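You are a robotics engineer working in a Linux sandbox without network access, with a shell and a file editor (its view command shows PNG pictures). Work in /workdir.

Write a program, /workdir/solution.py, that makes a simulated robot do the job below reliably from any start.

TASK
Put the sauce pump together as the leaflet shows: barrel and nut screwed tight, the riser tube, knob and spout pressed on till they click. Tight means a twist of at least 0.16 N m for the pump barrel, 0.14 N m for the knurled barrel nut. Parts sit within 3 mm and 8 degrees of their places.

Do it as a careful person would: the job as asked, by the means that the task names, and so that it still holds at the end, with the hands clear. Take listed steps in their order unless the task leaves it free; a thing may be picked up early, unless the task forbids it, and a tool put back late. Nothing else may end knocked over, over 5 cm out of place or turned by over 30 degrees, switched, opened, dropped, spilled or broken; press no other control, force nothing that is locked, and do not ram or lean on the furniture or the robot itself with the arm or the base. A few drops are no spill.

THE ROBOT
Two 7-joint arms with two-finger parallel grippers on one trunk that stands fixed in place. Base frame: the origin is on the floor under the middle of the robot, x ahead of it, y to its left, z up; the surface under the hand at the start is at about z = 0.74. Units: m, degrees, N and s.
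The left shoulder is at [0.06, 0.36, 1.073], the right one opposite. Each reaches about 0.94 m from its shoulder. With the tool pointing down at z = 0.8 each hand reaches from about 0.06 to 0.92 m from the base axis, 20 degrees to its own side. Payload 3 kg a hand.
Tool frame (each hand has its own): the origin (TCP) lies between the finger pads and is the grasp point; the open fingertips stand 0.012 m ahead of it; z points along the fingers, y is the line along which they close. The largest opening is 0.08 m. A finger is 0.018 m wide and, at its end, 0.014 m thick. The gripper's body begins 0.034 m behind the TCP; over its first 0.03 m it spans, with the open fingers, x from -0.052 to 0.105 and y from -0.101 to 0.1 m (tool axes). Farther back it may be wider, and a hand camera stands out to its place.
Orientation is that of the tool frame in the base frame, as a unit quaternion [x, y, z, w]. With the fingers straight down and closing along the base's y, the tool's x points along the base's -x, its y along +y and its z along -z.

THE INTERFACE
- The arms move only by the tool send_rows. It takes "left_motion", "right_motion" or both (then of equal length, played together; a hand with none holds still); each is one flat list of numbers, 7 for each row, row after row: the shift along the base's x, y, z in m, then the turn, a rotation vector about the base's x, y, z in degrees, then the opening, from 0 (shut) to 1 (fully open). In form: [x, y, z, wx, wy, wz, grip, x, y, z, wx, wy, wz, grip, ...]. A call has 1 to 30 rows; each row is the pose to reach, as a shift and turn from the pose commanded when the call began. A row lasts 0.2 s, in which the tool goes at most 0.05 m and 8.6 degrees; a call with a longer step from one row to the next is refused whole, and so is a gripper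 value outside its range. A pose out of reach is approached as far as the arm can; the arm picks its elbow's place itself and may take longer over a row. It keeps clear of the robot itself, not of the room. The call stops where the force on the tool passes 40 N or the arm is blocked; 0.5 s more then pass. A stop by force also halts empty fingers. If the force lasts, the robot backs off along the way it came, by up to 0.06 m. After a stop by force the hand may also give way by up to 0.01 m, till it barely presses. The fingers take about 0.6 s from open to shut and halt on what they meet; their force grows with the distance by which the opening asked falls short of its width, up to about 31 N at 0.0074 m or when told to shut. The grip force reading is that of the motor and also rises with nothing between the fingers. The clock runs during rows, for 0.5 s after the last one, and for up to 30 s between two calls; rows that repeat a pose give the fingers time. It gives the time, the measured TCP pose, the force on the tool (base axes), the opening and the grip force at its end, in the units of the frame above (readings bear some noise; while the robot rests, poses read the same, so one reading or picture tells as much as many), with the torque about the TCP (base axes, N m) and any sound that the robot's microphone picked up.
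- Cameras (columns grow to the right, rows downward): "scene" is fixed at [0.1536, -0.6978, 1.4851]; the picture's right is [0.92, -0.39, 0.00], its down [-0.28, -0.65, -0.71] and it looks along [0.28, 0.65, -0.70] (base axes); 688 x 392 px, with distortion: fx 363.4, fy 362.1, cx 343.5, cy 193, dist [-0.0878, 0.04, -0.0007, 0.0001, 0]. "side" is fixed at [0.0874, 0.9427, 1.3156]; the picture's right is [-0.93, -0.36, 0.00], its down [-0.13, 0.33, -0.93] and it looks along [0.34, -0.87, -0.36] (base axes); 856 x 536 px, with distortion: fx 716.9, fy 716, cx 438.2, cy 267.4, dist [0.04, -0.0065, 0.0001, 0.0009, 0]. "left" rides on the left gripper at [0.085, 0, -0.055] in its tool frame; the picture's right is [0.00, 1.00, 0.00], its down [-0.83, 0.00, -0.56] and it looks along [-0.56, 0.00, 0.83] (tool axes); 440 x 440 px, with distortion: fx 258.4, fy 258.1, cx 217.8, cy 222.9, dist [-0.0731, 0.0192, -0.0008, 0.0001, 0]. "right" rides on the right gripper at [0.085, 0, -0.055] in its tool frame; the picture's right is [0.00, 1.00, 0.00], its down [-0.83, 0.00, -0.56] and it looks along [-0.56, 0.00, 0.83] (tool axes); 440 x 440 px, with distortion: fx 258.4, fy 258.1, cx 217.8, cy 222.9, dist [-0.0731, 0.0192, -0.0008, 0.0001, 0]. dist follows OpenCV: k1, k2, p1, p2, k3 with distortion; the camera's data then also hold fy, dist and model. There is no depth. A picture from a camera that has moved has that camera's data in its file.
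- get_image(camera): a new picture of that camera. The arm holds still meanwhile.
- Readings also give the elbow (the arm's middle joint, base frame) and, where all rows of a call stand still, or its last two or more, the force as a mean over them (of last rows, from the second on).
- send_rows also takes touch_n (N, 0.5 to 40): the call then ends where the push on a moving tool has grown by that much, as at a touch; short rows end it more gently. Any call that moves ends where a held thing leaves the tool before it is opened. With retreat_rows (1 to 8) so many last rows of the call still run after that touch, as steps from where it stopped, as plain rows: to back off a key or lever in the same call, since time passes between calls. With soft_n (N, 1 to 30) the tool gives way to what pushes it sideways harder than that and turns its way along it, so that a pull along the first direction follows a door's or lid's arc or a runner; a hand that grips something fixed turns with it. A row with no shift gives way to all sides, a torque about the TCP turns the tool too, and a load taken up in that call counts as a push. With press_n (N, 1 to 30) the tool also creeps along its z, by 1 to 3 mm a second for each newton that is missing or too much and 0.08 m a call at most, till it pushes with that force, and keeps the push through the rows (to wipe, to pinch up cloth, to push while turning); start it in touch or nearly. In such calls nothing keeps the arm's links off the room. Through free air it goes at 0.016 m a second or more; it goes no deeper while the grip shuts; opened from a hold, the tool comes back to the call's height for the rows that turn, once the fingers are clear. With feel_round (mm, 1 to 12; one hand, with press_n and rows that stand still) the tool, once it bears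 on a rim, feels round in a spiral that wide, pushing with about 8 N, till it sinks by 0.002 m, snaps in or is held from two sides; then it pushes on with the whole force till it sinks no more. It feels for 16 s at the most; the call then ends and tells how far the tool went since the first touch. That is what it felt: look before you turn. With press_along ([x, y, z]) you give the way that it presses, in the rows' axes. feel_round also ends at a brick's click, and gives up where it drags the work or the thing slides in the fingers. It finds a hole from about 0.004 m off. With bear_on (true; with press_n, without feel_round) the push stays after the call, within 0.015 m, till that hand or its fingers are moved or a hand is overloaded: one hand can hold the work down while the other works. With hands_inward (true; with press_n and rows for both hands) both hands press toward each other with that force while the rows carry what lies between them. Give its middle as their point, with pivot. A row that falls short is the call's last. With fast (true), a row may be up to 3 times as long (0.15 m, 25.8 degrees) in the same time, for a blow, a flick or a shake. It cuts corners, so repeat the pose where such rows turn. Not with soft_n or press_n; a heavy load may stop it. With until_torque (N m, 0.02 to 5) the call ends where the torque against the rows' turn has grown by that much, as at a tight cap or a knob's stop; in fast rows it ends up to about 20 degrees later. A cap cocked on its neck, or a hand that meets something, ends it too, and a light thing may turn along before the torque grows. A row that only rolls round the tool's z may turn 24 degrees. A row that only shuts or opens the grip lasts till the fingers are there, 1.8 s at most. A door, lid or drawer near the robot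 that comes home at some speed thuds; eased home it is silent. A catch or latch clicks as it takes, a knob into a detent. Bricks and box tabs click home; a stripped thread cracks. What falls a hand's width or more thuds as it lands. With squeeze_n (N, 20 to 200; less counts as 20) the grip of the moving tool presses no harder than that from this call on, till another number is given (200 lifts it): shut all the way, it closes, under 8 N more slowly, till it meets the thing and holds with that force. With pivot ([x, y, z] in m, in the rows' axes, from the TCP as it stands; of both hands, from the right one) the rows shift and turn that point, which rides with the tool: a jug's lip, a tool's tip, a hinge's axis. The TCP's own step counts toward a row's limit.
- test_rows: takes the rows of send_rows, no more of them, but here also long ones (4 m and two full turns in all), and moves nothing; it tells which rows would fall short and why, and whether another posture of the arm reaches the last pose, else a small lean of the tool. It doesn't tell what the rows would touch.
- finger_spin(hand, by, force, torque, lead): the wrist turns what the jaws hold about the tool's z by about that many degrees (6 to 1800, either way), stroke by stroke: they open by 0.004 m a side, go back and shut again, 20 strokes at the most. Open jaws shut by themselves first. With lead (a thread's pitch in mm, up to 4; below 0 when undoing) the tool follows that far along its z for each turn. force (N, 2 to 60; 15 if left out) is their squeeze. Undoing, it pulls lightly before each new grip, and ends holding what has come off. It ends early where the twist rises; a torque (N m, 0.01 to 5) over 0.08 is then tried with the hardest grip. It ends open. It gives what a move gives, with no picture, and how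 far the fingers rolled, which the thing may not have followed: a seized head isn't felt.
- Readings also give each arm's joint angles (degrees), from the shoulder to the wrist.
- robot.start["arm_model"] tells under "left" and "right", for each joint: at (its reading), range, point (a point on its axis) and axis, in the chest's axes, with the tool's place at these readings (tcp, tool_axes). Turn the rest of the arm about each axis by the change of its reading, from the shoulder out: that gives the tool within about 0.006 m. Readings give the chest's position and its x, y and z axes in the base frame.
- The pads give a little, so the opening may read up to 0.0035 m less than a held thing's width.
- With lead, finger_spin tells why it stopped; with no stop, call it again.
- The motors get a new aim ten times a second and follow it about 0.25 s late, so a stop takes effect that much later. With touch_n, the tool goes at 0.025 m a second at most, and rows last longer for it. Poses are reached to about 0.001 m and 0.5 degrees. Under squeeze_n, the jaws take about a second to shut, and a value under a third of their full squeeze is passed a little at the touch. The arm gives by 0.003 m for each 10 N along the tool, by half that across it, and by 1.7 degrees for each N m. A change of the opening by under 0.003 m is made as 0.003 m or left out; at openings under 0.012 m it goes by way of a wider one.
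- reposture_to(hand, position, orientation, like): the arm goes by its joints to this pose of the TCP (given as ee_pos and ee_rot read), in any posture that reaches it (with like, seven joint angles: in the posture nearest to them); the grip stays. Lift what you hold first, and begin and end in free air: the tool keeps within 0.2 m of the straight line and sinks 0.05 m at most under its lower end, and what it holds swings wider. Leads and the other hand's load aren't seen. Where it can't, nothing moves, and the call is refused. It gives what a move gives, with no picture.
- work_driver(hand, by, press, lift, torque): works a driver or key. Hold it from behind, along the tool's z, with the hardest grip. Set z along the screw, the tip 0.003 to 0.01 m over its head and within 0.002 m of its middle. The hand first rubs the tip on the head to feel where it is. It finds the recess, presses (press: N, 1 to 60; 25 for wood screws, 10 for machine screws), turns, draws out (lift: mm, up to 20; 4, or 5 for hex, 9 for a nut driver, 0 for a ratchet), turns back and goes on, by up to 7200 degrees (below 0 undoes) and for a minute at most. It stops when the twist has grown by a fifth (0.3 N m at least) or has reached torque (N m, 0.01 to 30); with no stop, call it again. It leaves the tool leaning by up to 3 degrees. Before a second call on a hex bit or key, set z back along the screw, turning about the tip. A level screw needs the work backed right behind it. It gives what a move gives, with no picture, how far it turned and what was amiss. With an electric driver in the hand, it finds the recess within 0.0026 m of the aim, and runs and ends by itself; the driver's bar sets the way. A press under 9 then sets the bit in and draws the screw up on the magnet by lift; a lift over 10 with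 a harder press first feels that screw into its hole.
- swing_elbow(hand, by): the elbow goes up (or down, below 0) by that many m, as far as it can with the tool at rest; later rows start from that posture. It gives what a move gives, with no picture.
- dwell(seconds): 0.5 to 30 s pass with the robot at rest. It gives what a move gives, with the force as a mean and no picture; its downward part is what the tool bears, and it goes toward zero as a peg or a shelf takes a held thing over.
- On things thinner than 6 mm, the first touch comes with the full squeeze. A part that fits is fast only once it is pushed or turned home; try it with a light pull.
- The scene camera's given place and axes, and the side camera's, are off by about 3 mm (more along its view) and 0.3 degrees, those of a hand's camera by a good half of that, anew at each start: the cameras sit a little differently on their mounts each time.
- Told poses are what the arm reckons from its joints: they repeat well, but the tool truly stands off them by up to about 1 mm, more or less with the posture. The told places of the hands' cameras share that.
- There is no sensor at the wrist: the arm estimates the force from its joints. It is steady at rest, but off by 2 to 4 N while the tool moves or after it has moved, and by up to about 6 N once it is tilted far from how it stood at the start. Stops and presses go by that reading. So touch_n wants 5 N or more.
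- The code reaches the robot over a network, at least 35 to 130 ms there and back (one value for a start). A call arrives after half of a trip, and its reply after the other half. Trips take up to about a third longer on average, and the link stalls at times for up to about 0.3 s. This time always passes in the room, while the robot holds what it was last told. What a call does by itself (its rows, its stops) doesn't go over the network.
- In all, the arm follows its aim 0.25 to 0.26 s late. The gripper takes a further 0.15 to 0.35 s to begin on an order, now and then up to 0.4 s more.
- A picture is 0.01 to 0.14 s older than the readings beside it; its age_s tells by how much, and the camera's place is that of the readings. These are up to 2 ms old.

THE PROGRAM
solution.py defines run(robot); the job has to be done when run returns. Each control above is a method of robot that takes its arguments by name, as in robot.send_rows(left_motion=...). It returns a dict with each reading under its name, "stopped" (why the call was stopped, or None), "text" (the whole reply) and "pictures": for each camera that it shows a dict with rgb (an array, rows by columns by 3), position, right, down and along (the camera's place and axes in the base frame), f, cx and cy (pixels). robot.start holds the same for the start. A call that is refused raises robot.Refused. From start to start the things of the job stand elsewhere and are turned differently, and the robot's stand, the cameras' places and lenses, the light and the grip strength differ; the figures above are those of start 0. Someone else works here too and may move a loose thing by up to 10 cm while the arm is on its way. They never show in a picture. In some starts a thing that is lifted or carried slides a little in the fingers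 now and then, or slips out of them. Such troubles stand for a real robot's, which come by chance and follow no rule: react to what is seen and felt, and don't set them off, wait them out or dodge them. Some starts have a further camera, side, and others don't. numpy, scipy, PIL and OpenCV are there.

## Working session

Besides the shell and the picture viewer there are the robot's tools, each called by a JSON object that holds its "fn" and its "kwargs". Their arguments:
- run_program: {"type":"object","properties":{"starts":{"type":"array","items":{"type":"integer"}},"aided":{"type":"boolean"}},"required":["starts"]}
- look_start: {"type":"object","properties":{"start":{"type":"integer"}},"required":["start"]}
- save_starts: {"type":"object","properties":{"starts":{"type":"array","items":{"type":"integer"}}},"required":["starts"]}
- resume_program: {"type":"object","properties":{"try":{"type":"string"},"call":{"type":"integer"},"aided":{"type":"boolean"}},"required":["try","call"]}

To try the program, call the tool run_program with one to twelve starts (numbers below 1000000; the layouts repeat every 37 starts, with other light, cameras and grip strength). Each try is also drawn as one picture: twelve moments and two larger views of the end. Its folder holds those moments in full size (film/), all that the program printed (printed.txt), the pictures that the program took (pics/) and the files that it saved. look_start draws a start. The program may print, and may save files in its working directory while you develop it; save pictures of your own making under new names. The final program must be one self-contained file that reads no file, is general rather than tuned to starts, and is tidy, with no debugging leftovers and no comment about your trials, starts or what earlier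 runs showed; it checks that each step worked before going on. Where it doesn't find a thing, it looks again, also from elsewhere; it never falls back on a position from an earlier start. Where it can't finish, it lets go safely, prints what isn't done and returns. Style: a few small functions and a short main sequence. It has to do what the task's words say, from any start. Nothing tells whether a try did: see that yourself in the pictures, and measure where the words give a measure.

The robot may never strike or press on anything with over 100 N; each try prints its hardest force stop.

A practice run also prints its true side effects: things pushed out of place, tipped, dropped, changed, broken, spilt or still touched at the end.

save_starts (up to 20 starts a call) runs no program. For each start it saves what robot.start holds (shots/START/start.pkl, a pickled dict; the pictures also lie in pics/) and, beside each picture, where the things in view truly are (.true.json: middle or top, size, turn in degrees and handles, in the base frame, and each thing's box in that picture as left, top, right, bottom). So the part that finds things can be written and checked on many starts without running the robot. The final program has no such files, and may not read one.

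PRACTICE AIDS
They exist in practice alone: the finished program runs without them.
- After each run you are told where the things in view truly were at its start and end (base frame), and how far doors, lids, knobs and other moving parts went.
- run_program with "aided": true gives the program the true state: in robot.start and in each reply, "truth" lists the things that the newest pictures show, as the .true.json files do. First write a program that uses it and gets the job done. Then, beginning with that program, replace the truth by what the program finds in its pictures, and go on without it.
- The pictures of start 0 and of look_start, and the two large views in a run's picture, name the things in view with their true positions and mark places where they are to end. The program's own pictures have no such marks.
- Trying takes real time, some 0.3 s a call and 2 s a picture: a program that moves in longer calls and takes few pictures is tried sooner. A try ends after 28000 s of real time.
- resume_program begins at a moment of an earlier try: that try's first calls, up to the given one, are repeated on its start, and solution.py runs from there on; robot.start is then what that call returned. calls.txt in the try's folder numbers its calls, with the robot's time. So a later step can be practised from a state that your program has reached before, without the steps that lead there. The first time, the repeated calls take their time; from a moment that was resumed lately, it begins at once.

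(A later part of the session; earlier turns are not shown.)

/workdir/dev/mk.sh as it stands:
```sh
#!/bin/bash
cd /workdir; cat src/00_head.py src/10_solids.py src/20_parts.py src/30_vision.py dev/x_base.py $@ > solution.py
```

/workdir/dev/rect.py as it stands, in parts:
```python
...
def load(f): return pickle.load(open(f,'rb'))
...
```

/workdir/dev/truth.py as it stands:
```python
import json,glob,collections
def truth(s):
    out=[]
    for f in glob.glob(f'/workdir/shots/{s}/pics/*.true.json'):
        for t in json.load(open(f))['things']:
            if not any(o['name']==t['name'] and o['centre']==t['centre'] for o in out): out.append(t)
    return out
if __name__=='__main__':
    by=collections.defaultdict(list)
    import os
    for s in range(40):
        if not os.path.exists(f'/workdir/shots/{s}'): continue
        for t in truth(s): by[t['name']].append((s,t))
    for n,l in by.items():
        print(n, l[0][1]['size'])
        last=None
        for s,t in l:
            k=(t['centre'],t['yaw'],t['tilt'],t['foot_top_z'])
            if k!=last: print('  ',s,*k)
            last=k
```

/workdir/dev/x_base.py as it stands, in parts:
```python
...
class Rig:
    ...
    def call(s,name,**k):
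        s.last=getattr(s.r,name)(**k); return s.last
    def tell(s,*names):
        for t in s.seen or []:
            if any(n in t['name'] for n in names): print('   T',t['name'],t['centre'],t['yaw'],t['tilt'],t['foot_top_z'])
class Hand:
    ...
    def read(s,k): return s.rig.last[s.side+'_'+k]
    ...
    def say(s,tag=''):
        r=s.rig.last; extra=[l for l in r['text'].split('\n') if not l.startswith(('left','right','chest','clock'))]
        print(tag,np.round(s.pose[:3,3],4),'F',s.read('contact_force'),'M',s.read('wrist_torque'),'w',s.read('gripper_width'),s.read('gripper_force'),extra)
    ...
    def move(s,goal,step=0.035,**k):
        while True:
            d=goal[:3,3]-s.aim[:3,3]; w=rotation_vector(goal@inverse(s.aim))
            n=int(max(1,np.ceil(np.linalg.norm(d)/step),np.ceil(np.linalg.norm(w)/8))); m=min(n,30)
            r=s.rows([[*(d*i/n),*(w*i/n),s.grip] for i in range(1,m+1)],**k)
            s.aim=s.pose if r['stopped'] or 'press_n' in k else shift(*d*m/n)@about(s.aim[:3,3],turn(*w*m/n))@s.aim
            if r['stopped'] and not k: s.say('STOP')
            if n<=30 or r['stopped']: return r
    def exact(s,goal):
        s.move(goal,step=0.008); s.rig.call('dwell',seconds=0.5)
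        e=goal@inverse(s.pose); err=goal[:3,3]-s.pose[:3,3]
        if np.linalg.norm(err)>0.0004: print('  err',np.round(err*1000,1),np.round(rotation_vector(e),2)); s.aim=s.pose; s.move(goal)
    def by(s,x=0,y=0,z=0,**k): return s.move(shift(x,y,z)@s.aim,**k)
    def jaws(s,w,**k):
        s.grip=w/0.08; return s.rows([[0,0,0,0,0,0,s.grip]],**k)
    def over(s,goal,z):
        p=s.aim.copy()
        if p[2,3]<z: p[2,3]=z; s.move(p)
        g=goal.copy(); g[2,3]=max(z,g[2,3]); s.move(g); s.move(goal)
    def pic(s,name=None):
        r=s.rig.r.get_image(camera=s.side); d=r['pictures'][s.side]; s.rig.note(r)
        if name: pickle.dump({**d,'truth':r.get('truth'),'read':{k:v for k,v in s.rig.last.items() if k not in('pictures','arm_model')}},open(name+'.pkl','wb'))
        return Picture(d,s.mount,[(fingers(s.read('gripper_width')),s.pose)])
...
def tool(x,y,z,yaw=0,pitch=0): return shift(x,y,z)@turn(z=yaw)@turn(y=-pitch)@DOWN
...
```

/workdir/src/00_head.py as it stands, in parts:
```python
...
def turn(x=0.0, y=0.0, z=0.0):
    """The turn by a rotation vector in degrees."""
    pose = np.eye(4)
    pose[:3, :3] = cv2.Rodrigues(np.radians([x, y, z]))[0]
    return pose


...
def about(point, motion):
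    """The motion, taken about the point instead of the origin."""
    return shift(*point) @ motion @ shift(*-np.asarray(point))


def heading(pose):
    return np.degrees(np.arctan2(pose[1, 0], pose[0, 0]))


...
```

```bash
cd /workdir; cat dev/d2.py dev/dims.py dev/x3.py dev/sheet.py; python -c "
import pickle
d=pickle.load(open('shots/0/start.pkl','rb'))
print(d.keys()); print(d['arm_model']); print(d['text'])
"
```

```text
exec(open('/workdir/dev/dims.py').read())
class Wire(Solid):
    def __init__(s,lines):
        s.edges=np.vstack([segment(np.array(a)*MM,np.array(b)*MM,MM) for a,b in lines]); s.low,s.high=s.edges[:,:3].min(0),s.edges[:,:3].max(0)
    def hides(s,start,way,reach): return np.zeros(len(start),bool)
def FW(P,w):
    out=[]
    for sg in (1,-1):
        p=lambda x,y,z:(x,sg*(w/2+y),z)
        x,t,b,m,o,xb=P['x'],P['t'],P['b'],P['m'],P['o'],P['xb']
        out.append(Wire([(p(x,2,t),p(x,12.3,t)),(p(x,2,b),p(x,7.5,b)),(p(x,m,b+1.3),p(x,m,b+16.6)),(p(x,o,b+1.3),p(x,o,b+15.6)),(p(xb,2,b),p(xb,7.5,b)),
          (p(-7.6,P['m2'],b),p(7.7,P['m2'],b)),(p(x,P['i'],b+1.3),p(x,P['i'],b+6.6)),(p(x,P['i'],b+11.3),p(x,P['i'],b+16.6))]))
    return out
P=dict(x=8.75,t=11.7,b=-6,m=8.5,o=13.5,xb=-8.75,m2=8.5,i=0.5)
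def startpics(s,M):
    d=pickle.load(open(f'/workdir/shots/{s}/start.pkl','rb')); out=[]
    for h in HANDS:
        T=shift(*d[h+'_ee_pos']); T[:3,:3]=Rotation.from_quat(d[h+'_ee_rot']).as_matrix()
        p=Picture(d['pictures'][h],M.setdefault((s,h),np.eye(4))); p.tool=T; p.w=d[h+'_gripper_width']*1000; out.append(p)
    return out
if __name__=='__main__':
    M={}; pics=[p for s in range(30) for p in startpics(s,M)]
    rel=np.array([(inverse(p.tool)@p.told)[:3,3] for p in pics]); print(rel.mean(0),rel.std(0), np.std([p.w for p in pics]))
    items=[dict(make=lambda P:FW(P,80),pose=p.tool,pics=[p],slack=leeway(1.7,1.7,0.15,0.15)) for p in pics]
    joint(items,P,[],{},reaches=(5,4,4,3,3,2,2))
    P=joint(items,P,list(P),{},pslack=0.7)
    off=np.array([(inverse(p.tool)@i['pose'])[:3,3] for p,i in zip(pics,items)])*1000; print(off.mean(0),off.std(0))
    print(np.round([agreement(FW(P,80),i['pose'],i['pics']) for i in items],2))
    ims=[]
    for i in items[:12:2]:
        im=overlay(i['pics'][0],[(FW(P,80),i['pose'])],4)[275*4:375*4]; ims.append(np.hstack([im[:,50*4:130*4],im[:,305*4:385*4]]))
    sheet(ims,'/tmp/a.png',3,1)
"""joint fit of poses, camera mounts, and shape parameters"""
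import pickle,sys,glob
import numpy as np
exec(open('/workdir/src/00_head.py').read()+open('/workdir/src/10_solids.py').read()+open('/workdir/src/30_vision.py').read())
sys.path.insert(0,'/workdir/dev')
from sheet import sheet
def overlay(pic,bodies,s=3,crop=None,pad=12,color=True):
    im=cv2.resize(cv2.cvtColor(pic.image.astype(np.uint8),cv2.COLOR_RGB2BGR),None,fx=s,fy=s,interpolation=cv2.INTER_CUBIC)
    allp=[]
    for k,(sol,pose) in enumerate(bodies):
        e=pic.edges_of(sol,pose,[b for j,b in enumerate(bodies) if j!=k])
        if not len(e): continue
        px,n=pic.draw(e); w=pic.match(e,0.8)[2]
        if crop is None or k in crop: allp.append(px)
        for p,ww in zip(px,w):
            cv2.circle(im,tuple(np.round(((p+0.5)*s-0.5)*4).astype(int)),4,(0,255,0) if ww>0.4 else (0,0,255),-1,cv2.LINE_AA,2)
    if crop is not None and allp:
        a=np.vstack(allp); lo=np.maximum(a.min(0)-pad,0); hi=a.max(0)+pad
        im=im[int(lo[1]*s):int(hi[1]*s),int(lo[0]*s):int(hi[0]*s)]
    return im
def fitbox(im,w,h):
    k=min(w/im.shape[1],h/im.shape[0]); return cv2.resize(im,None,fx=k,fy=k,interpolation=cv2.INTER_AREA)
def joint(items,P,free,mounts,reaches=(3,3,2,2,1.5,1.5,1,1,0.8,0.8,0.7,0.7),mslack=leeway(2,2,0.2,0.2),pslack=2.0):
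    """items: list of dict(make=f(P)->solids, pose, pics, slack)"""
    P=dict(P); P0=dict(P); mk=list(mounts); n=6*len(items)+6*len(mk)+len(free)
    tot=np.zeros(n); sl=np.concatenate([it['slack'] for it in items]+[mslack]*len(mk)+[np.full(len(free),pslack)])
    for reach in reaches:
        H=np.diag(sl**-2); g=-tot/sl**2
        for i,it in enumerate(items):
            sol=it['make'](P); pose=it['pose']; mid=carry(pose,middle_of(sol)); it['mid']=mid
            var=[]
            for k in free:
                s2=it['make']({**P,k:P[k]+1e-4}); var.append(s2)
            for pic in it['pics']:
                eye=pic.pose[:3,3]
                al=lambda so: np.vstack([carry_edges(pose@s.frame,s.outline(carry(inverse(pose@s.frame),eye))) for s in so])
                e=al(sol); others=[(o['make'](P),o['pose']) for o in items if o is not it and o.get('run')==it.get('run') and any(q is pic for q in o['pics'])]
                keep=~hidden(e[:,:3],eye,[(sol,pose)]+pic.blockers+others)&pic.shows(pic.project(e[:,:3]))
                if not keep.any(): continue
                nn,ac,w=pic.match(e[keep],reach); slp=pic.slopes(e[keep,:3],nn)
                J=np.zeros((keep.sum(),n)); J[:,6*i:6*i+6]=np.c_[slp,np.cross(e[keep,:3]-mid,slp)]
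                m=[j for j,q in enumerate(mk) if mounts[q] is pic.mount]
                if m:
                    R=pic.pose[:3,:3]; o=6*len(items)+6*m[0]
                    J[:,o:o+6]=-np.c_[slp@R,np.cross(e[keep,:3]-eye,slp)@R]
                for j,s2 in enumerate(var):
                    e2=al(s2)
                    if e2.shape==e.shape: J[:,n-len(free)+j]=((e2-e)[keep,:3]*slp).sum(1)/1e-4
                H+=0.3*(J.T*w)@J; g+=0.3*(J.T*w)@ac
        st=np.linalg.solve(H,g); tot+=st
        for i,it in enumerate(items): it['pose']=about(it['mid'],nudge(st[6*i:6*i+6]))@it['pose']
        for j,q in enumerate(mk): o=6*len(items)+6*j; mounts[q][:]=mounts[q]@nudge(st[o:o+6])
        for j,k in enumerate(free): P[k]+=st[n-len(free)+j]
    sd=np.sqrt(np.diag(np.linalg.inv(H)))
    print(' '.join(f'{k}={P[k]:.2f}({sd[n-len(free)+j]:.2f})' for j,k in enumerate(free)))
    for q in mk: print(q,np.round(mounts[q][:3,3]*1000,2),np.round(rotation_vector(mounts[q]),2))
    return P
FING=lambda w:[Box((-11,w/2-1,-40),(11,w/2+26,13),drawn=False),Box((-11,-w/2-26,-40),(11,-w/2+1,13),drawn=False),Box((-32,-102,-100),(32,102,-33),drawn=False),Box((-13,w/2,-40),(13,w/2+40,-10),drawn=False),Box((-13,-w/2-40,-40),(13,-w/2,-10),drawn=False)]
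def loadpic(f,mounts,key=None):
    d=pickle.load(open(f,'rb')); r=d['read']
    tools={}
    for h in HANDS:
        T=shift(*r[h+'_ee_pos']); T[:3,:3]=Rotation.from_quat(r[h+'_ee_rot']).as_matrix(); tools[h]=T
    h=min(HANDS,key=lambda h:np.linalg.norm(carry(tools[h],[0.085,0,-0.055])-d['position']))
    m=mounts.setdefault((key,h),np.eye(4))
    p=Picture(d,m,[(FING(r[h+'_gripper_width']*1000),tools[h])]); p.hand=h; p.tools=tools; p.name=f.split('/')[-1]; p.truth=d.get('truth'); p.read=r
    return p
def run(robot):
    g=Rig(robot); L,R=g.hands['left'],g.hands['right']
    L.grip=0.055/0.08; p=np.array([0.4452,0.1333,0.7730])
    L.over(tool(*p+[0,0,0.02]),0.93)
    def trial(k,q,w0,w):
        L.move(tool(*q+[0,0,0.02])); L.jaws(w0); L.exact(tool(*q)); L.pic(f'r{k}'); L.jaws(w); L.say(f'w{w}'); L.pic(f's{k}'); g.tell('seal')
        L.by(z=0.008,step=0.001); L.say('up'); L.pic(f'u{k}'); g.tell('seal')
        L.by(z=0.03); L.pic(f'v{k}'); g.tell('seal')
        if g.truth['barrel seal']['centre'][2]>0.78: L.exact(tool(*q)); L.jaws(w0); L.pic();  g.tell('seal')
        L.move(tool(*q+[0,0,0.02]))
    trial(0,p,0.05,0.0378)
    trial(1,p+[0,0.018,0.004],0.012,0.0)
    trial(2,p+[0,0,0.004],0.0,0.007)
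import sys,cv2,numpy as np
def sheet(files,out,cols=3,scale=1.0,labels=None):
    ims=[cv2.imread(f) if isinstance(f,str) else f for f in files]
    ims=[cv2.resize(i,None,fx=scale,fy=scale,interpolation=cv2.INTER_AREA if scale<1 else cv2.INTER_CUBIC) for i in ims]
    h=max(i.shape[0] for i in ims); w=max(i.shape[1] for i in ims)
    rows=(len(ims)+cols-1)//cols
    S=np.zeros((rows*h,cols*w,3),np.uint8)
    for k,i in enumerate(ims):
        lab=labels[k] if labels else (files[k][-32:] if isinstance(files[k],str) else str(k))
        i=i.copy(); cv2.putText(i,lab,(3,12),0,0.4,(0,255,255),1)
        S[k//cols*h:k//cols*h+i.shape[0],k%cols*w:k%cols*w+i.shape[1]]=i
    cv2.imwrite(out,S)
if __name__=='__main__':
    sheet(sys.argv[4:],sys.argv[1],int(sys.argv[2]),float(sys.argv[3]))
dict_keys(['stopped', 'text', 'clock', 'left_ee_pos', 'left_ee_rot', 'left_contact_force', 'left_wrist_torque', 'left_gripper_width', 'left_gripper_force', 'left_joint angles', 'left_elbow', 'right_ee_pos', 'right_ee_rot', 'right_contact_force', 'right_wrist_torque', 'right_gripper_width', 'right_gripper_force', 'right_joint angles', 'right_elbow', 'chest position', 'chest axes', 'pictures', 'arm_model'])
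{'left': {'at': [14.86, -13.9, 7.02, 139.5, 2.02, 54.42, 20.59], 'range': [[-164.0, 164.0], [-99.0, 99.0], [-164.0, 164.0], [6.0, 174.0], [-164.0, 164.0], [-33.0, 179.0], [-209.0, 119.0]], 'point': [[0.06, 0.36, 0.0], [0.06, 0.36, 0.0], [-0.0134, 0.3795, 0.3068], [0.0609, 0.3493, 0.3264], [0.3971, 0.2207, 0.1694], [0.3971, 0.2207, 0.1694], [0.4794, 0.19, 0.0622]], 'axis': [[0.0, 0.0, -1.0], [0.2564, 0.9666, 0.0], [0.2321, -0.0616, -0.9707], [0.3691, 0.9289, 0.0293], [-0.761, 0.284, 0.5834], [0.3501, 0.9367, 0.0007], [0.0015, -0.0013, 1.0]], 'slides': [False, False, False, False, False, False, False], 'tcp': [0.4792, 0.1901, -0.0378], 'tool_axes': [[-1.0, -0.0017, 0.0015], [-0.0017, 1.0, 0.0013], [-0.0015, 0.0013, -1.0]]}, 'right': {'at': [1.86, -2.69, 1.6, 120.68, 0.09, 62.0, 3.38], 'range': [[-164.0, 164.0], [-99.0, 99.0], [-164.0, 164.0], [6.0, 174.0], [-164.0, 164.0], [-33.0, 179.0], [-209.0, 119.0]], 'point': [[0.06, -0.36, 0.0], [0.06, -0.36, 0.0], [0.0452, -0.3605, 0.3157], [0.1275, -0.3555, 0.3195], [0.5046, -0.3328, 0.2121], [0.5046, -0.3328, 0.2121], [0.5924, -0.3276, 0.1051]], 'axis': [[0.0, 0.0, 1.0], [-0.0325, 0.9995, 0.0], [-0.0468, -0.0015, 0.9989], [-0.0603, 0.9982, -0.0013], [0.8814, 0.0527, -0.4694], [-0.0596, 0.9982, 0.0], [0.0002, 0.0, -1.0]], 'slides': [False, False, False, False, False, False, False], 'tcp': [0.5925, -0.3276, 0.0051], 'tool_axes': [[-1.0, -0.0006, -0.0002], [-0.0006, 1.0, 0.0], [0.0002, 0.0, -1.0]]}}
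clock: 0.0
left_ee_pos: [0.4791, 0.1901, 1.0352]
left_ee_rot: [-0.001, 1.0, 0.001, -0.001]
left_contact_force: [0.0, 0.0, 0.0]
left_wrist_torque: [0.0, 0.0, 0.0]
left_gripper_width: 0.08
left_gripper_force: 0.1
left_joint angles: [14.9, -13.9, 7.0, 139.5, 2.0, 54.4, 20.6]
left_elbow: [0.061, 0.3489, 1.3992]
right_ee_pos: [0.5927, -0.3277, 1.0782]
right_ee_rot: [0.0, 1.0, 0.0, 0.0]
right_contact_force: [0.0, 0.0, 0.0]
right_wrist_torque: [0.0, 0.0, 0.0]
right_gripper_width: 0.08
right_gripper_force: 0.0
right_joint angles: [1.9, -2.7, 1.6, 120.7, 0.1, 62.0, 3.4]
right_elbow: [0.127, -0.356, 1.393]
chest position: [-0.0001, 0.0001, 1.073]
chest axes: [[1.0, 0.0, 0.0], [0.0, 1.0, 0.0], [0.0, 0.0, 1.0]]
```

View /workdir/start0/pics/000_scene.png

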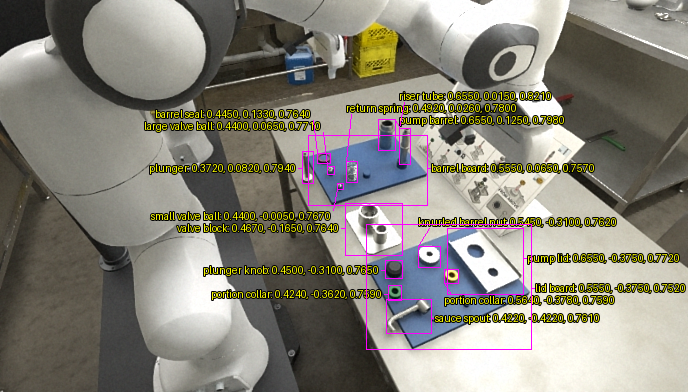

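```bash
cd /workdir; python -c "
import sys; sys.path.insert(0,'dev')
from truth import truth
for t in truth(0): print({k:v for k,v in t.items() if k not in ('box',)})
"; cat runs/007_start0/calls.txt | cut -c1-110 | sed -n 1,100p; ls runs/006_start0 runs/007_start0 pics
```

```text
{'name': 'valve block', 'centre': [0.467, -0.165, 0.764], 'size': [0.15, 0.1, 0.048], 'yaw': -89.0, 'tilt': 0, 'foot_top_z': [0.74, 0.788]}
{'name': 'large valve ball', 'centre': [0.44, 0.065, 0.771], 'size': [0.022, 0.022, 0.022], 'yaw': -90.0, 'tilt': 0, 'foot_top_z': [0.76, 0.782]}
{'name': 'small valve ball', 'centre': [0.44, -0.005, 0.767], 'size': [0.016, 0.016, 0.016], 'yaw': -90.0, 'tilt': 0, 'foot_top_z': [0.759, 0.775]}
{'name': 'barrel seal', 'centre': [0.445, 0.133, 0.764], 'size': [0.04, 0.04, 0.006], 'yaw': -90.0, 'tilt': 0, 'foot_top_z': [0.761, 0.767]}
{'name': 'pump lid', 'centre': [0.655, -0.375, 0.772], 'size': [0.15, 0.102, 0.014], 'yaw': -90.0, 'tilt': 0, 'foot_top_z': [0.765, 0.779]}
{'name': 'return spring', 'centre': [0.492, 0.026, 0.78], 'size': [0.032, 0.032, 0.055], 'yaw': 85.0, 'tilt': 0, 'foot_top_z': [0.753, 0.808]}
{'name': 'plunger', 'centre': [0.372, 0.082, 0.794], 'size': [0.033, 0.033, 0.108], 'yaw': -152.0, 'tilt': 0, 'foot_top_z': [0.74, 0.848]}
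{'name': 'portion collar', 'centre': [0.564, -0.378, 0.759], 'size': [0.03, 0.03, 0.012], 'yaw': 162.0, 'tilt': 0, 'foot_top_z': [0.753, 0.765]}
{'name': 'portion collar', 'centre': [0.424, -0.362, 0.759], 'size': [0.03, 0.03, 0.012], 'yaw': 162.0, 'tilt': 0, 'foot_top_z': [0.753, 0.765]}
{'name': 'pump barrel', 'centre': [0.655, 0.125, 0.798], 'size': [0.052, 0.052, 0.089], 'yaw': -90.0, 'tilt': 0, 'foot_top_z': [0.753, 0.842]}
{'name': 'riser tube', 'centre': [0.655, 0.015, 0.821], 'size': [0.032, 0.032, 0.137], 'yaw': -90.0, 'tilt': 0, 'foot_top_z': [0.753, 0.89]}
{'name': 'knurled barrel nut', 'centre': [0.545, -0.31, 0.762], 'size': [0.05, 0.05, 0.018], 'yaw': -90.0, 'tilt': 0, 'foot_top_z': [0.753, 0.771]}
{'name': 'plunger knob', 'centre': [0.45, -0.31, 0.765], 'size': [0.038, 0.038, 0.024], 'yaw': -90.0, 'tilt': 0, 'foot_top_z': [0.753, 0.777]}
{'name': 'sauce spout', 'centre': [0.422, -0.422, 0.761], 'size': [0.024, 0.104, 0.037], 'yaw': -169.0, 'tilt': 90, 'foot_top_z': [0.744, 0.778]}
{'name': 'barrel board', 'centre': [0.555, 0.065, 0.757], 'size': [0.22, 0.31, 0.035], 'yaw': -90.0, 'tilt': 0, 'foot_top_z': [0.74, 0.775]}
{'name': 'lid board', 'centre': [0.555, -0.375, 0.752], 'size': [0.22, 0.31, 0.025], 'yaw': -90.0, 'tilt': 0, 'foot_top_z': [0.74, 0.765]}
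1 2.0 s send_rows
2 4.8 s send_rows
3 6.1 s send_rows
4 6.2 s get_image
5 7.6 s send_rows
6 10.6 s send_rows
7 11.9 s send_rows
8 12.0 s get_image
9 13.3 s send_rows
10 16.2 s send_rows
11 17.8 s send_rows
12 17.8 s get_image
13 18.8 s send_rows
14 19.6 s send_rows
15 20.8 s send_rows
16 21.7 s send_rows
17 21.8 s get_image
18 23.0 s send_rows
19 24.8 s send_rows
20 26.1 s send_rows
21 26.2 s get_image
22 27.4 s send_rows
23 28.4 s send_rows
24 28.4 s get_image
25 29.6 s send_rows
26 31.0 s send_rows
27 32.4 s send_rows
28 32.4 s get_image
29 33.5 s send_rows
30 34.2 s send_rows
31 35.6 s send_rows
32 36.5 s send_rows
33 36.6 s get_image
34 38.0 s send_rows
35 39.8 s send_rows
36 41.3 s send_rows
37 41.4 s get_image
38 42.6 s send_rows
39 43.5 s send_rows
40 43.6 s get_image
41 45.2 s send_rows
42 48.5 s send_rows
43 50.8 s send_rows
44 50.9 s get_image
45 52.3 s send_rows
46 53.1 s send_rows
47 54.4 s send_rows
48 54.5 s get_image
49 55.5 s send_rows
50 56.3 s send_rows
51 58.1 s send_rows
52 59.1 s send_rows
53 59.2 s get_image
54 60.6 s send_rows
55 62.7 s send_rows
56 64.1 s send_rows
57 65.1 s send_rows
58 65.9 s send_rows
59 66.0 s get_image
60 67.2 s send_rows
61 68.1 s send_rows
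62 68.2 s get_image
63 69.8 s send_rows
64 73.1 s send_rows
65 74.1 s send_rows
66 74.2 s get_image
67 75.2 s send_rows
68 77.3 s send_rows
69 79.0 s send_rows
70 79.1 s get_image
71 80.4 s send_rows
72 82.6 s send_rows
73 83.6 s send_rows
74 83.6 s get_image
75 84.6 s send_rows
76 85.4 s send_rows
77 87.3 s send_rows
78 88.3 s send_rows
79 88.4 s get_image
80 89.7 s send_rows
81 92.5 s send_rows
82 93.8 s send_rows
83 93.9 s get_image
84 95.3 s send_rows
85 95.4 s get_image
86 115.5 s finger_spin
87 115.6 s get_image
88 145.1 s finger_spin
89 145.1 s get_image
90 183.1 s finger_spin
91 183.1 s get_image
92 195.5 s finger_spin
93 195.6 s get_image
pics:

runs/006_start0:
barA.pkl
barB.pkl
blkA.pkl
blkB.pkl
blkC.pkl
calls.txt
film
film.png
knobA.pkl
knobB.pkl
lidA.pkl
lidB.pkl
nutA.pkl
nutB.pkl
pics
plA.pkl
printed.txt
risA.pkl
sealA.pkl
sealB.pkl
solution.py
spA.pkl
spB.pkl
spC.pkl
sprA.pkl
sprB.pkl

runs/007_start0:
after_large.pkl
after_seal.pkl
after_small.pkl
at_barrel.pkl
at_large.pkl
at_seal.pkl
at_small.pkl
bar-60.pkl
bar0.pkl
blk-90.pkl
blk0.pkl
calls.txt
film
film.png
held_barrel.pkl
held_large.pkl
held_seal.pkl
held_small.pkl
in_barrel.pkl
pics
pre_barrel.pkl
pre_large.pkl
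pre_seal.pkl
pre_small.pkl
printed.txt
seal0.pkl
solution.py
```

```bash
cd /workdir; cut -c1-260 runs/007_start0/printed.txt | head -60; cut -c1-200 runs/011_start0/printed.txt | tail -30
```

```text
block [ 0.46605691 -0.13913234  0.73912432] 1.017511385433189 0.5615159954557595
grip large [0.4395 0.0662 0.7794] F [2.2, -0.7, 1.5] M [0.09, 0.24, 0.13] w 0.0204 31.3 []
lift [0.4394 0.0665 0.8285] F [1.0, 0.4, -1.3] M [0.03, 0.04, 0.04] w 0.0204 31.2 []
   T large valve ball [0.44, 0.066, 0.82] -90.0 1 [0.809, 0.831]
   T large valve ball [0.466, -0.14, 0.793] -90.0 1 [0.782, 0.804]
drop [ 0.4656 -0.139   0.8007] F [0.9, 0.6, -0.3] M [0.1, 0.23, -0.03] w 0.0284 0.0 []
   T valve block [0.467, -0.165, 0.764] -89.0 0 [0.74, 0.788]
   T large valve ball [0.466, -0.141, 0.757] -90.0 3 [0.745, 0.769]
grip small [ 0.4396 -0.0032  0.7755] F [1.4, -1.6, 1.7] M [0.07, 0.32, 0.07] w 0.0144 30.9 []
lift [ 0.4393 -0.0029  0.8248] F [0.0, -0.5, -2.0] M [0.08, 0.11, -0.11] w 0.0144 30.8 []
   T small valve ball [0.44, -0.003, 0.817] -90.0 1 [0.809, 0.825]
   T small valve ball [0.467, -0.206, 0.792] -90.0 2 [0.784, 0.8]
drop [ 0.4669 -0.2052  0.8003] F [0.7, -0.6, -0.6] M [0.09, 0.17, 0.12] w 0.0224 0.1 []
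   T valve block [0.467, -0.165, 0.764] -89.0 0 [0.74, 0.788]
   T small valve ball [0.468, -0.207, 0.76] -90.0 10 [0.75, 0.77]
seal [0.44585239 0.13414424 0.76099045] 0.361627158670708
grip seal [0.4461 0.134  0.7741] F [1.4, -0.8, 2.1] M [0.19, 0.17, 0.17] w 0.0368 0.8 []
lift [0.4464 0.134  0.8244] F [0.3, -0.6, -0.8] M [0.15, 0.09, 0.0] w 0.0364 0.1 []
   T barrel seal [0.441, 0.134, 0.764] -101.0 12 [0.756, 0.773]
STOP [ 0.4656 -0.1391  0.8001] F [2.0, 1.0, 1.4] M [-0.05, 0.31, 0.04] w 0.0364 0.0 ['stops so far: 1, the hardest at 40 N', 'stopped in row 1 (left hand): the force on the tool passed its limit at 40 N (the readings are from after the stop); the commanded pos
   T barrel seal [0.441, 0.134, 0.764] -101.0 14 [0.755, 0.773]
 [ 0.4656 -0.139   0.8001] F [1.6, 1.2, 0.8] M [-0.07, 0.31, 0.05] w 0.0364 0.0 ['stops so far: 1, the hardest at 40 N']
drop [ 0.466  -0.1399  0.8001] F [0.1, 0.1, 3.4] M [0.05, 0.26, 0.11] w 0.0484 0.1 ['stops so far: 1, the hardest at 40 N']
   T valve block [0.467, -0.165, 0.764] -89.0 0 [0.74, 0.788]
   T large valve ball [0.466, -0.141, 0.757] -90.0 3 [0.745, 0.769]
   T small valve ball [0.468, -0.207, 0.76] -90.0 10 [0.75, 0.77]
   T barrel seal [0.441, 0.134, 0.764] -101.0 14 [0.755, 0.773]
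barrel [0.65428969 0.1269531  0.75249536] 0.5395542578431191
grip barrel [0.6549 0.1267 0.8403] F [1.1, 0.0, 0.4] M [-0.03, 0.09, 0.14] w 0.0398 31.2 ['stops so far: 1, the hardest at 40 N']
lift [0.6544 0.1269 0.8901] F [0.4, 0.8, -2.6] M [-0.08, 0.1, 0.14] w 0.0398 31.0 ['stops so far: 1, the hardest at 40 N']
   T pump barrel [0.655, 0.126, 0.848] -90.0 1 [0.803, 0.893]
above [ 0.4658 -0.1385  0.88  ] F [1.0, 1.5, -1.4] M [-0.17, 0.31, 0.16] w 0.0398 31.3 ['stops so far: 1, the hardest at 40 N']
touch [ 0.4664 -0.1402  0.8692] F [0.7, -1.3, -2.6] M [-0.18, 0.1, 0.07] w 0.0398 30.9 ['stops so far: 1, the hardest at 40 N', "stopped in row 1 (left hand): the force on the tool changed by as much as was asked; the commanded pose now lies on the row's line,
   T valve block [0.467, -0.165, 0.764] -89.0 0 [0.74, 0.788]
   T barrel seal [0.441, 0.134, 0.764] -101.0 14 [0.755, 0.773]
   T pump barrel [0.466, -0.141, 0.827] -90.0 0 [0.782, 0.871]
spin [ 0.4662 -0.1396  0.8667] F [1.1, 0.8, 1.0] M [-0.08, 0.18, 0.03] w 0.0608 0.0 ['stops so far: 1, the hardest at 40 N', 'fingers rolled: 360.0', 'strokes: 3']
   T valve block [0.467, -0.164, 0.764] -89.0 0 [0.74, 0.788]
   T barrel seal [0.441, 0.134, 0.764] -101.0 14 [0.755, 0.773]
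   T pump barrel [0.466, -0.14, 0.825] -91.0 0 [0.78, 0.869]
spin [ 0.4665 -0.1387  0.8644] F [0.1, 0.0, -0.3] M [0.21, -0.11, 0.05] w 0.0608 0.0 ['stops so far: 1, the hardest at 40 N', 'fingers rolled: 360.0', 'strokes: 4']
   T valve block [0.467, -0.163, 0.764] -89.0 0 [0.74, 0.788]
   T barrel seal [0.441, 0.134, 0.764] -101.0 14 [0.755, 0.773]
   T pump barrel [0.467, -0.139, 0.823] -92.0 0 [0.778, 0.867]
spin [ 0.4694 -0.1371  0.8626] F [2.1, -1.0, -0.2] M [0.11, 0.19, 0.09] w 0.0606 0.0 ['stops so far: 1, the hardest at 40 N', 'fingers rolled: 318.0', 'strokes: 5', 'stopped: the twist at the wrist rose to the torque asked for']
   T valve block [0.469, -0.161, 0.764] -91.0 0 [0.74, 0.788]
   T barrel seal [0.441, 0.134, 0.764] -101.0 14 [0.755, 0.773]
   T pump barrel [0.47, -0.137, 0.821] -90.0 0 [0.776, 0.865]
spin [ 0.4687 -0.1372  0.8624] F [2.2, 0.3, -0.4] M [0.14, 0.36, -0.05] w 0.0606 0.1 ['stops so far: 1, the hardest at 40 N', 'fingers rolled: 1.0', 'strokes: 2', 'stopped: the twist at the wrist rose to the torque asked for']
   T valve block [0.468, -0.161, 0.764] -92.0 0 [0.74, 0.788]
   T barrel seal [0.441, 0.134, 0.764] -101.0 14 [0.755, 0.773]
   T pump barrel [0.469, -0.137, 0.821] -87.0 0 [0.776, 0.865]
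w0.0378 [0.4454 0.1338 0.7733] F [0.9, 2.4, 0.7] M [0.22, 0.2, 0.07] w 0.0376 1.5 []
   T barrel seal [0.445, 0.133, 0.765] -91.0 2 [0.761, 0.768]
up [0.4448 0.1331 0.7808] F [0.8, -0.2, -1.1] M [0.12, 0.21, -0.07] w 0.0372 0.0 []
   T barrel seal [0.445, 0.132, 0.764] -89.0 0 [0.761, 0.767]
   T barrel seal [0.445, 0.132, 0.764] -89.0 0 [0.761, 0.767]
  err [0.5 0.8 0.2] [-0.11  0.11 -0.  ]
w0.0 [0.4451 0.1512 0.777 ] F [0.6, 0.2, 0.8] M [0.09, 0.12, 0.14] w 0.0038 31.0 []
   T barrel seal [0.445, 0.133, 0.766] -91.0 5 [0.761, 0.772]
up [0.4452 0.1514 0.785 ] F [1.9, -0.4, -0.1] M [0.11, 0.22, 0.07] w 0.0038 30.6 []
   T barrel seal [0.446, 0.133, 0.774] -91.0 5 [0.769, 0.78]
   T barrel seal [0.445, 0.133, 0.804] -91.0 5 [0.799, 0.81]
   T barrel seal [0.445, 0.133, 0.764] -91.0 0 [0.761, 0.767]
  err [ 0.1 -0.5  0. ] [-0.11  0.11 -0.  ]
w0.007 [0.4457 0.1335 0.777 ] F [0.0, -0.1, 0.4] M [-0.06, 0.03, 0.09] w 0.0024 0.1 []
   T barrel seal [0.445, 0.133, 0.765] -91.0 0 [0.762, 0.768]
up [0.4455 0.1333 0.7849] F [0.5, 0.4, 0.1] M [-0.02, 0.1, -0.08] w 0.0024 0.0 []
   T barrel seal [0.445, 0.133, 0.773] -91.0 0 [0.77, 0.776]
   T barrel seal [0.444, 0.134, 0.802] -91.0 0 [0.799, 0.806]
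  err [-0.2  0.  -0.4] [ 0.46 -0.11  0.  ]
   T barrel seal [0.445, 0.133, 0.764] -91.0 0 [0.761, 0.767]
```

```bash
cd /workdir; cat > dev/x4.py <<'EOF'
def run(robot):
    g=Rig(robot); L,R=g.hands['left'],g.hands['right']
    big=np.array([0.4664,-0.1402,0.788]); small=np.array([0.4676,-0.2065,0.788])
    def grab(name,p,open_,yaw=0,shut=0,z=0.97):
        L.grip=open_/0.08; L.over(tool(*(p+[0,0,0.04]),yaw),z); L.pic('pre_'+name); L.exact(tool(*p,yaw)); L.jaws(shut); L.say('grip '+name); L.by(z=0.05); L.say('lift'); return L.pic('held_'+name)
    grab('seal',np.array([0.4452,0.1333,0.777]),0,shut=0.007); g.tell('seal')
    L.over(tool(*(big+[0,0,0.025])),0.9); L.pic('at_seal'); L.exact(tool(*(big+[0,0,0.001]))); L.pic('in_seal'); g.tell('seal'); L.say(); L.jaws(0.0); L.say('drop'); L.by(z=0.06); L.pic('after_seal'); g.tell('seal','block','ball')
    grab('barrel',np.array([0.6549,0.1255,0.84]),0.06); g.tell('pump barrel')
    L.over(tool(*(big+[0,0,0.087+0.006])),0.99); L.pic('at_barrel'); L.say('above')
    L.by(z=-0.03,touch_n=6); L.say('touch'); L.pic('in_barrel'); g.tell('pump barrel','seal','block')
    for i in range(2):
        r=g.call('finger_spin',hand='left',by=1440,force=30,torque=0.25,lead=2); L.say('spin'); L.pic(); g.tell('pump barrel','seal','block')
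        if 'stopped:' in r['text']: break
    L.aim=L.pose; L.grip=0.06/0.08; L.by(z=0.06); L.pic('after_barrel'); g.tell('pump barrel','seal','block')
EOF
dev/mk.sh dev/x4.py
```

```text
(no output)
```

{"fn": "resume_program", "kwargs": {"try": "007_start0", "call": 43, "aided": true}}

```text
start 0: the program ran to its end; ended at 166 s after 40 calls; force stops 0; side effects: none; picture: runs/012_start0/film.png
truly, at the start (base frame, m): valve block middle [0.467, -0.165, 0.764], turned -89.0 degrees; large valve ball middle [0.44, 0.065, 0.771], turned -90.0 degrees; small valve ball middle [0.44, -0.005, 0.767], turned -90.0 degrees; barrel seal middle [0.445, 0.133, 0.764], turned -90.0 degrees; pump lid middle [0.655, -0.375, 0.772], turned -90.0 degrees; return spring middle [0.492, 0.026, 0.78], turned 85.0 degrees; plunger middle [0.372, 0.082, 0.794], turned -152.0 degrees; portion collar middle [0.564, -0.378, 0.759], turned 162.0 degrees; portion collar middle [0.424, -0.362, 0.759], turned 162.0 degrees; pump barrel middle [0.655, 0.125, 0.798], turned -90.0 degrees; riser tube middle [0.655, 0.015, 0.821], turned -90.0 degrees; knurled barrel nut middle [0.545, -0.31, 0.762], turned -90.0 degrees; plunger knob middle [0.45, -0.31, 0.765], turned -90.0 degrees; sauce spout middle [0.422, -0.422, 0.761], turned -169.0 degrees; barrel board middle [0.555, 0.065, 0.757], turned -90.0 degrees; lid board middle [0.555, -0.375, 0.752], turned -90.0 degrees
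truly, at the end (base frame, m): valve block middle [0.467, -0.16, 0.764], turned -91.0 degrees; barrel seal middle [0.467, -0.136, 0.773], turned -92.0 degrees; pump lid middle [0.655, -0.375, 0.772], turned -90.0 degrees; return spring middle [0.492, 0.027, 0.78], turned 85.0 degrees; plunger middle [0.372, 0.082, 0.794], turned -152.0 degrees; portion collar middle [0.564, -0.378, 0.759], turned 162.0 degrees; portion collar middle [0.424, -0.362, 0.759], turned 162.0 degrees; pump barrel middle [0.467, -0.136, 0.821], turned -84.0 degrees; riser tube middle [0.655, 0.015, 0.821], turned -90.0 degrees; knurled barrel nut middle [0.545, -0.31, 0.762], turned -90.0 degrees; plunger knob middle [0.45, -0.31, 0.765], turned -90.0 degrees; sauce spout middle [0.422, -0.422, 0.761], turned -169.0 degrees; barrel board middle [0.555, 0.066, 0.757], turned -90.0 degrees; lid board middle [0.555, -0.375, 0.752], turned -90.0 degrees; sauce pump leaflet middle [0.851, -0.112, 0.873], turned -90.0 degrees
  err [ 0.4 -0.2 -0.4] [-0.11  0.11  0.11]
grip seal [0.4456 0.133  0.777 ] F [1.2, 1.4, 0.7] M [0.14, 0.19, 0.16] w 0.0028 0.1 []
lift [0.4453 0.1338 0.8267] F [2.5, 0.6, -0.8] M [-0.01, 0.34, -0.03] w 0.0028 0.0 []
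   T barrel seal [0.446, 0.133, 0.815] -90.0 1 [0.811, 0.818]
   T barrel seal [0.466, -0.141, 0.777] -90.0 1 [0.773, 0.78]
 [ 0.4663 -0.1403  0.7888] F [0.7, -0.3, 0.6] M [0.13, 0.32, 0.16] w 0.0028 0.1 []
drop [ 0.4663 -0.1403  0.7888] F [0.7, -0.4, 0.6] M [0.13, 0.32, 0.16] w 0.0 24.3 []
   T valve block [0.467, -0.165, 0.764] -89.0 0 [0.74, 0.788]
   T large valve ball [0.466, -0.141, 0.757] -90.0 3 [0.745, 0.769]
   T barrel seal [0.466, -0.141, 0.773] -90.0 0 [0.77, 0.776]
  err [-0.5  0.6 -0.3] [ 0.11 -0.    0.11]
grip barrel [0.6548 0.1261 0.8392] F [1.4, 0.8, -0.2] M [-0.06, 0.22, 0.09] w 0.0398 30.6 []
lift [0.6538 0.126  0.8891] F [1.0, 0.2, -3.2] M [0.0, 0.12, 0.07] w 0.0398 30.6 []
   T pump barrel [0.654, 0.125, 0.848] -90.0 0 [0.803, 0.893]
above [ 0.4654 -0.1394  0.8808] F [1.3, 0.4, -1.9] M [0.01, 0.28, -0.07] w 0.0396 31.6 []
touch [ 0.4664 -0.1404  0.8718] F [1.8, -2.8, -1.8] M [0.24, 0.18, -0.05] w 0.0396 31.1 ["stopped in row 1 (left hand): the force on the tool changed by as much as was asked; the commanded pose now lies on the row's line, as far along as the tool got"]
   T valve block [0.467, -0.165, 0.764] -89.0 0 [0.74, 0.788]
   T barrel seal [0.466, -0.141, 0.773] -90.0 0 [0.77, 0.776]
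   T pump barrel [0.466, -0.141, 0.827] -87.0 0 [0.782, 0.871]
spin [ 0.4669 -0.1354  0.8648] F [0.7, 0.8, 0.5] M [-0.02, 0.13, 0.04] w 0.0608 0.2 ['fingers rolled: 1070.0', 'strokes: 8', 'stopped: the twist at the wrist rose to the torque asked for']
   T valve block [0.467, -0.16, 0.764] -91.0 0 [0.74, 0.788]
   T barrel seal [0.467, -0.136, 0.773] -92.0 0 [0.77, 0.776]
   T pump barrel [0.467, -0.136, 0.821] -84.0 0 [0.776, 0.865]
   T valve block [0.467, -0.16, 0.764] -91.0 0 [0.74, 0.788]
   T barrel seal [0.467, -0.136, 0.773] -92.0 0 [0.77, 0.776]
   T pump barrel [0.467, -0.136, 0.821] -84.0 0 [0.776, 0.865]
```

```bash
cd /workdir; cat > dev/x5.py <<'EOF'
def run(robot):
    g=Rig(robot); L,R=g.hands['left'],g.hands['right']
    L.move(tool(0.467,-0.136,0.92,-90)); L.exact(tool(0.467,-0.136,0.863,-90)); L.jaws(0); L.say('grip'); L.pic(); g.tell('pump barrel','block')
    def st(n):
        for i in range(n):
            L.move(about(L.aim[:3,3],turn(z=-2))@L.aim); r=g.call('dwell',seconds=0.5); L.pic()
            T=g.truth; print(round(heading(L.pose),1),L.read('wrist_torque'),L.read('contact_force'),T['pump barrel']['yaw'],T['valve block']['yaw'],T['valve block']['centre'],[l for l in r['text'].split('\n') if not l.startswith(('left','right','chest','clock'))])
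    st(6)
    L.by(z=-0.006,step=0.001); L.say('press')
    st(14)
EOF
dev/mk.sh dev/x5.py; tail -3 runs/012_start0/calls.txt
```

```text
81 165.2 s get_image
82 166.2 s send_rows
83 166.3 s get_image
```

{"fn": "resume_program", "kwargs": {"try": "012_start0", "call": 83, "aided": true}}

```text
start 0: the program ran to its end; ended at 214 s after 67 calls; force stops 0; side effects: sp barrel is still touched; picture: runs/013_start0/film.png
truly, at the start (base frame, m): valve block middle [0.467, -0.165, 0.764], turned -89.0 degrees; large valve ball middle [0.44, 0.065, 0.771], turned -90.0 degrees; small valve ball middle [0.44, -0.005, 0.767], turned -90.0 degrees; barrel seal middle [0.445, 0.133, 0.764], turned -90.0 degrees; pump lid middle [0.655, -0.375, 0.772], turned -90.0 degrees; return spring middle [0.492, 0.026, 0.78], turned 85.0 degrees; plunger middle [0.372, 0.082, 0.794], turned -152.0 degrees; portion collar middle [0.564, -0.378, 0.759], turned 162.0 degrees; portion collar middle [0.424, -0.362, 0.759], turned 162.0 degrees; pump barrel middle [0.655, 0.125, 0.798], turned -90.0 degrees; riser tube middle [0.655, 0.015, 0.821], turned -90.0 degrees; knurled barrel nut middle [0.545, -0.31, 0.762], turned -90.0 degrees; plunger knob middle [0.45, -0.31, 0.765], turned -90.0 degrees; sauce spout middle [0.422, -0.422, 0.761], turned -169.0 degrees; barrel board middle [0.555, 0.065, 0.757], turned -90.0 degrees; lid board middle [0.555, -0.375, 0.752], turned -90.0 degrees
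truly, at the end (base frame, m): valve block middle [0.466, -0.164, 0.764], turned -91.0 degrees; barrel seal middle [0.466, -0.14, 0.773], turned -92.0 degrees; pump lid middle [0.655, -0.375, 0.772], turned -90.0 degrees; return spring middle [0.492, 0.027, 0.78], turned 85.0 degrees; plunger middle [0.372, 0.082, 0.794], turned -152.0 degrees; portion collar middle [0.564, -0.378, 0.759], turned 162.0 degrees; portion collar middle [0.424, -0.362, 0.759], turned 162.0 degrees; pump barrel middle [0.466, -0.14, 0.821], turned -92.0 degrees; riser tube middle [0.655, 0.015, 0.821], turned -90.0 degrees; knurled barrel nut middle [0.545, -0.31, 0.762], turned -90.0 degrees; plunger knob middle [0.45, -0.31, 0.765], turned -90.0 degrees; sauce spout middle [0.422, -0.422, 0.761], turned -169.0 degrees; barrel board middle [0.555, 0.066, 0.757], turned -90.0 degrees; lid board middle [0.555, -0.375, 0.752], turned -90.0 degrees; sauce pump leaflet middle [0.851, -0.112, 0.873], turned -90.0 degrees
  err [ 0.2  0.4 -0.7] [0.24 0.24 0.32]
grip [ 0.4663 -0.136   0.8631] F [0.3, 0.7, 1.4] M [0.15, 0.19, 0.09] w 0.0396 30.9 []
   T valve block [0.466, -0.165, 0.764] -90.0 0 [0.74, 0.788]
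   T pump barrel [0.466, -0.141, 0.821] -85.0 0 [0.776, 0.865]
88.8 [0.22, 0.27, 0.39] [-1.6, 1.4, 0.8] -86.0 -90.0 [0.466, -0.165, 0.764] []
86.6 [0.11, 0.28, 0.43] [1.1, -0.3, -0.2] -88.0 -90.0 [0.466, -0.165, 0.764] []
84.8 [0.11, 0.24, 0.37] [1.0, -1.1, 0.0] -90.0 -90.0 [0.466, -0.165, 0.764] []
82.9 [0.1, 0.1, 0.41] [1.0, -0.5, 0.0] -91.0 -90.0 [0.466, -0.165, 0.764] []
81.1 [0.02, 0.18, 0.58] [1.8, -0.6, -0.6] -91.0 -90.0 [0.466, -0.165, 0.764] []
79.1 [-0.09, 0.23, 0.56] [2.5, 0.9, -0.1] -91.0 -90.0 [0.466, -0.165, 0.764] []
press [ 0.4672 -0.1361  0.8626] F [-0.6, 5.5, 11.5] M [-0.09, 0.36, 0.46] w 0.0398 30.9 []
76.9 [0.13, 0.45, 0.38] [-0.5, 3.3, 10.9] -91.0 -90.0 [0.466, -0.165, 0.764] []
75.0 [0.3, 0.28, 0.51] [1.3, -1.5, 8.9] -91.0 -90.0 [0.466, -0.165, 0.764] []
73.2 [0.29, 0.26, 0.57] [0.7, -0.9, 10.4] -91.0 -90.0 [0.466, -0.165, 0.764] []
70.8 [0.36, 0.33, 0.42] [0.7, 0.7, 10.0] -91.0 -90.0 [0.466, -0.165, 0.764] []
69.2 [0.34, 0.33, 0.52] [0.3, 0.7, 9.6] -91.0 -91.0 [0.466, -0.165, 0.764] []
67.2 [0.32, 0.27, 0.62] [0.6, -2.1, 9.8] -91.0 -91.0 [0.466, -0.165, 0.764] []
65.0 [0.01, 0.17, 0.55] [-0.8, -1.7, 10.2] -92.0 -91.0 [0.466, -0.165, 0.764] []
63.1 [-0.04, 0.35, 0.51] [1.0, -1.7, 10.6] -92.0 -91.0 [0.466, -0.165, 0.764] []
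61.3 [0.09, 0.32, 0.6] [0.6, -1.1, 9.4] -92.0 -91.0 [0.466, -0.165, 0.764] []
58.8 [0.14, 0.41, 0.44] [1.7, -2.4, 9.0] -92.0 -91.0 [0.466, -0.165, 0.764] []
57.1 [0.12, 0.41, 0.53] [0.9, -2.4, 9.4] -92.0 -91.0 [0.466, -0.165, 0.764] []
55.2 [0.12, 0.42, 0.78] [0.7, -2.9, 9.6] -92.0 -91.0 [0.466, -0.164, 0.764] []
53.4 [0.01, 0.49, 0.81] [1.1, -2.3, 9.5] -92.0 -91.0 [0.466, -0.164, 0.764] []
51.4 [0.31, 0.25, 0.71] [0.0, -4.4, 9.7] -92.0 -91.0 [0.466, -0.164, 0.764] []
```

```bash
cd /workdir; cat > dev/x6.py <<'EOF'
def run(robot):
    g=Rig(robot); L,R=g.hands['left'],g.hands['right']
    L.jaws(0.06); L.by(z=0.08); L.pic(); g.tell('barrel','block')
    big=np.array([0.4660,-0.1398,0.788]); small=np.array([0.4648,-0.2061,0.788])
    def grab(name,p,open_,yaw=0,shut=0,z=0.97,up=0.05):
        L.grip=open_/0.08; L.over(tool(*(p+[0,0,0.04]),yaw),z); L.pic('pre_'+name); L.exact(tool(*p,yaw)); L.jaws(shut); L.say('grip '+name); L.by(z=up); L.say('lift'); return L.pic('held_'+name)
    grab('riser',np.array([0.6549,0.0155,0.753+0.112]),0.05,z=0.99); g.tell('riser')
    L.over(tool(*(small+[0,0,0.112+0.006])),1.01); L.pic('at_riser'); L.say('above'); g.tell('riser','block')
    L.by(z=-0.04,touch_n=6); L.say('touch'); L.pic('in_riser'); g.tell('riser','block')
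    for i in range(6):
        L.by(z=-0.002); L.say('push'); L.pic(); g.tell('riser')
        if 'click' in g.last['text']: break
    L.by(z=0.003); L.jaws(0.05); L.aim=L.pose; L.by(z=0.06); L.pic('after_riser'); g.tell('riser','block')
    L.move(tool(0.45,0.3,1.05))
    R.grip=0.06/0.08
    p=np.array([0.655,-0.375,0.765+0.0025+0.0135])
    R.over(tool(*p+[0,0,0.04],90),0.98); R.pic('pre_lid'); R.exact(tool(*p,90)); R.jaws(0.08); R.say('lid'); R.by(z=0.05); R.say('lift'); R.pic('held_lid'); g.tell('pump lid')
EOF
dev/mk.sh dev/x6.py; tail -1 runs/013_start0/calls.txt
```

```text
150 214.1 s get_image
```

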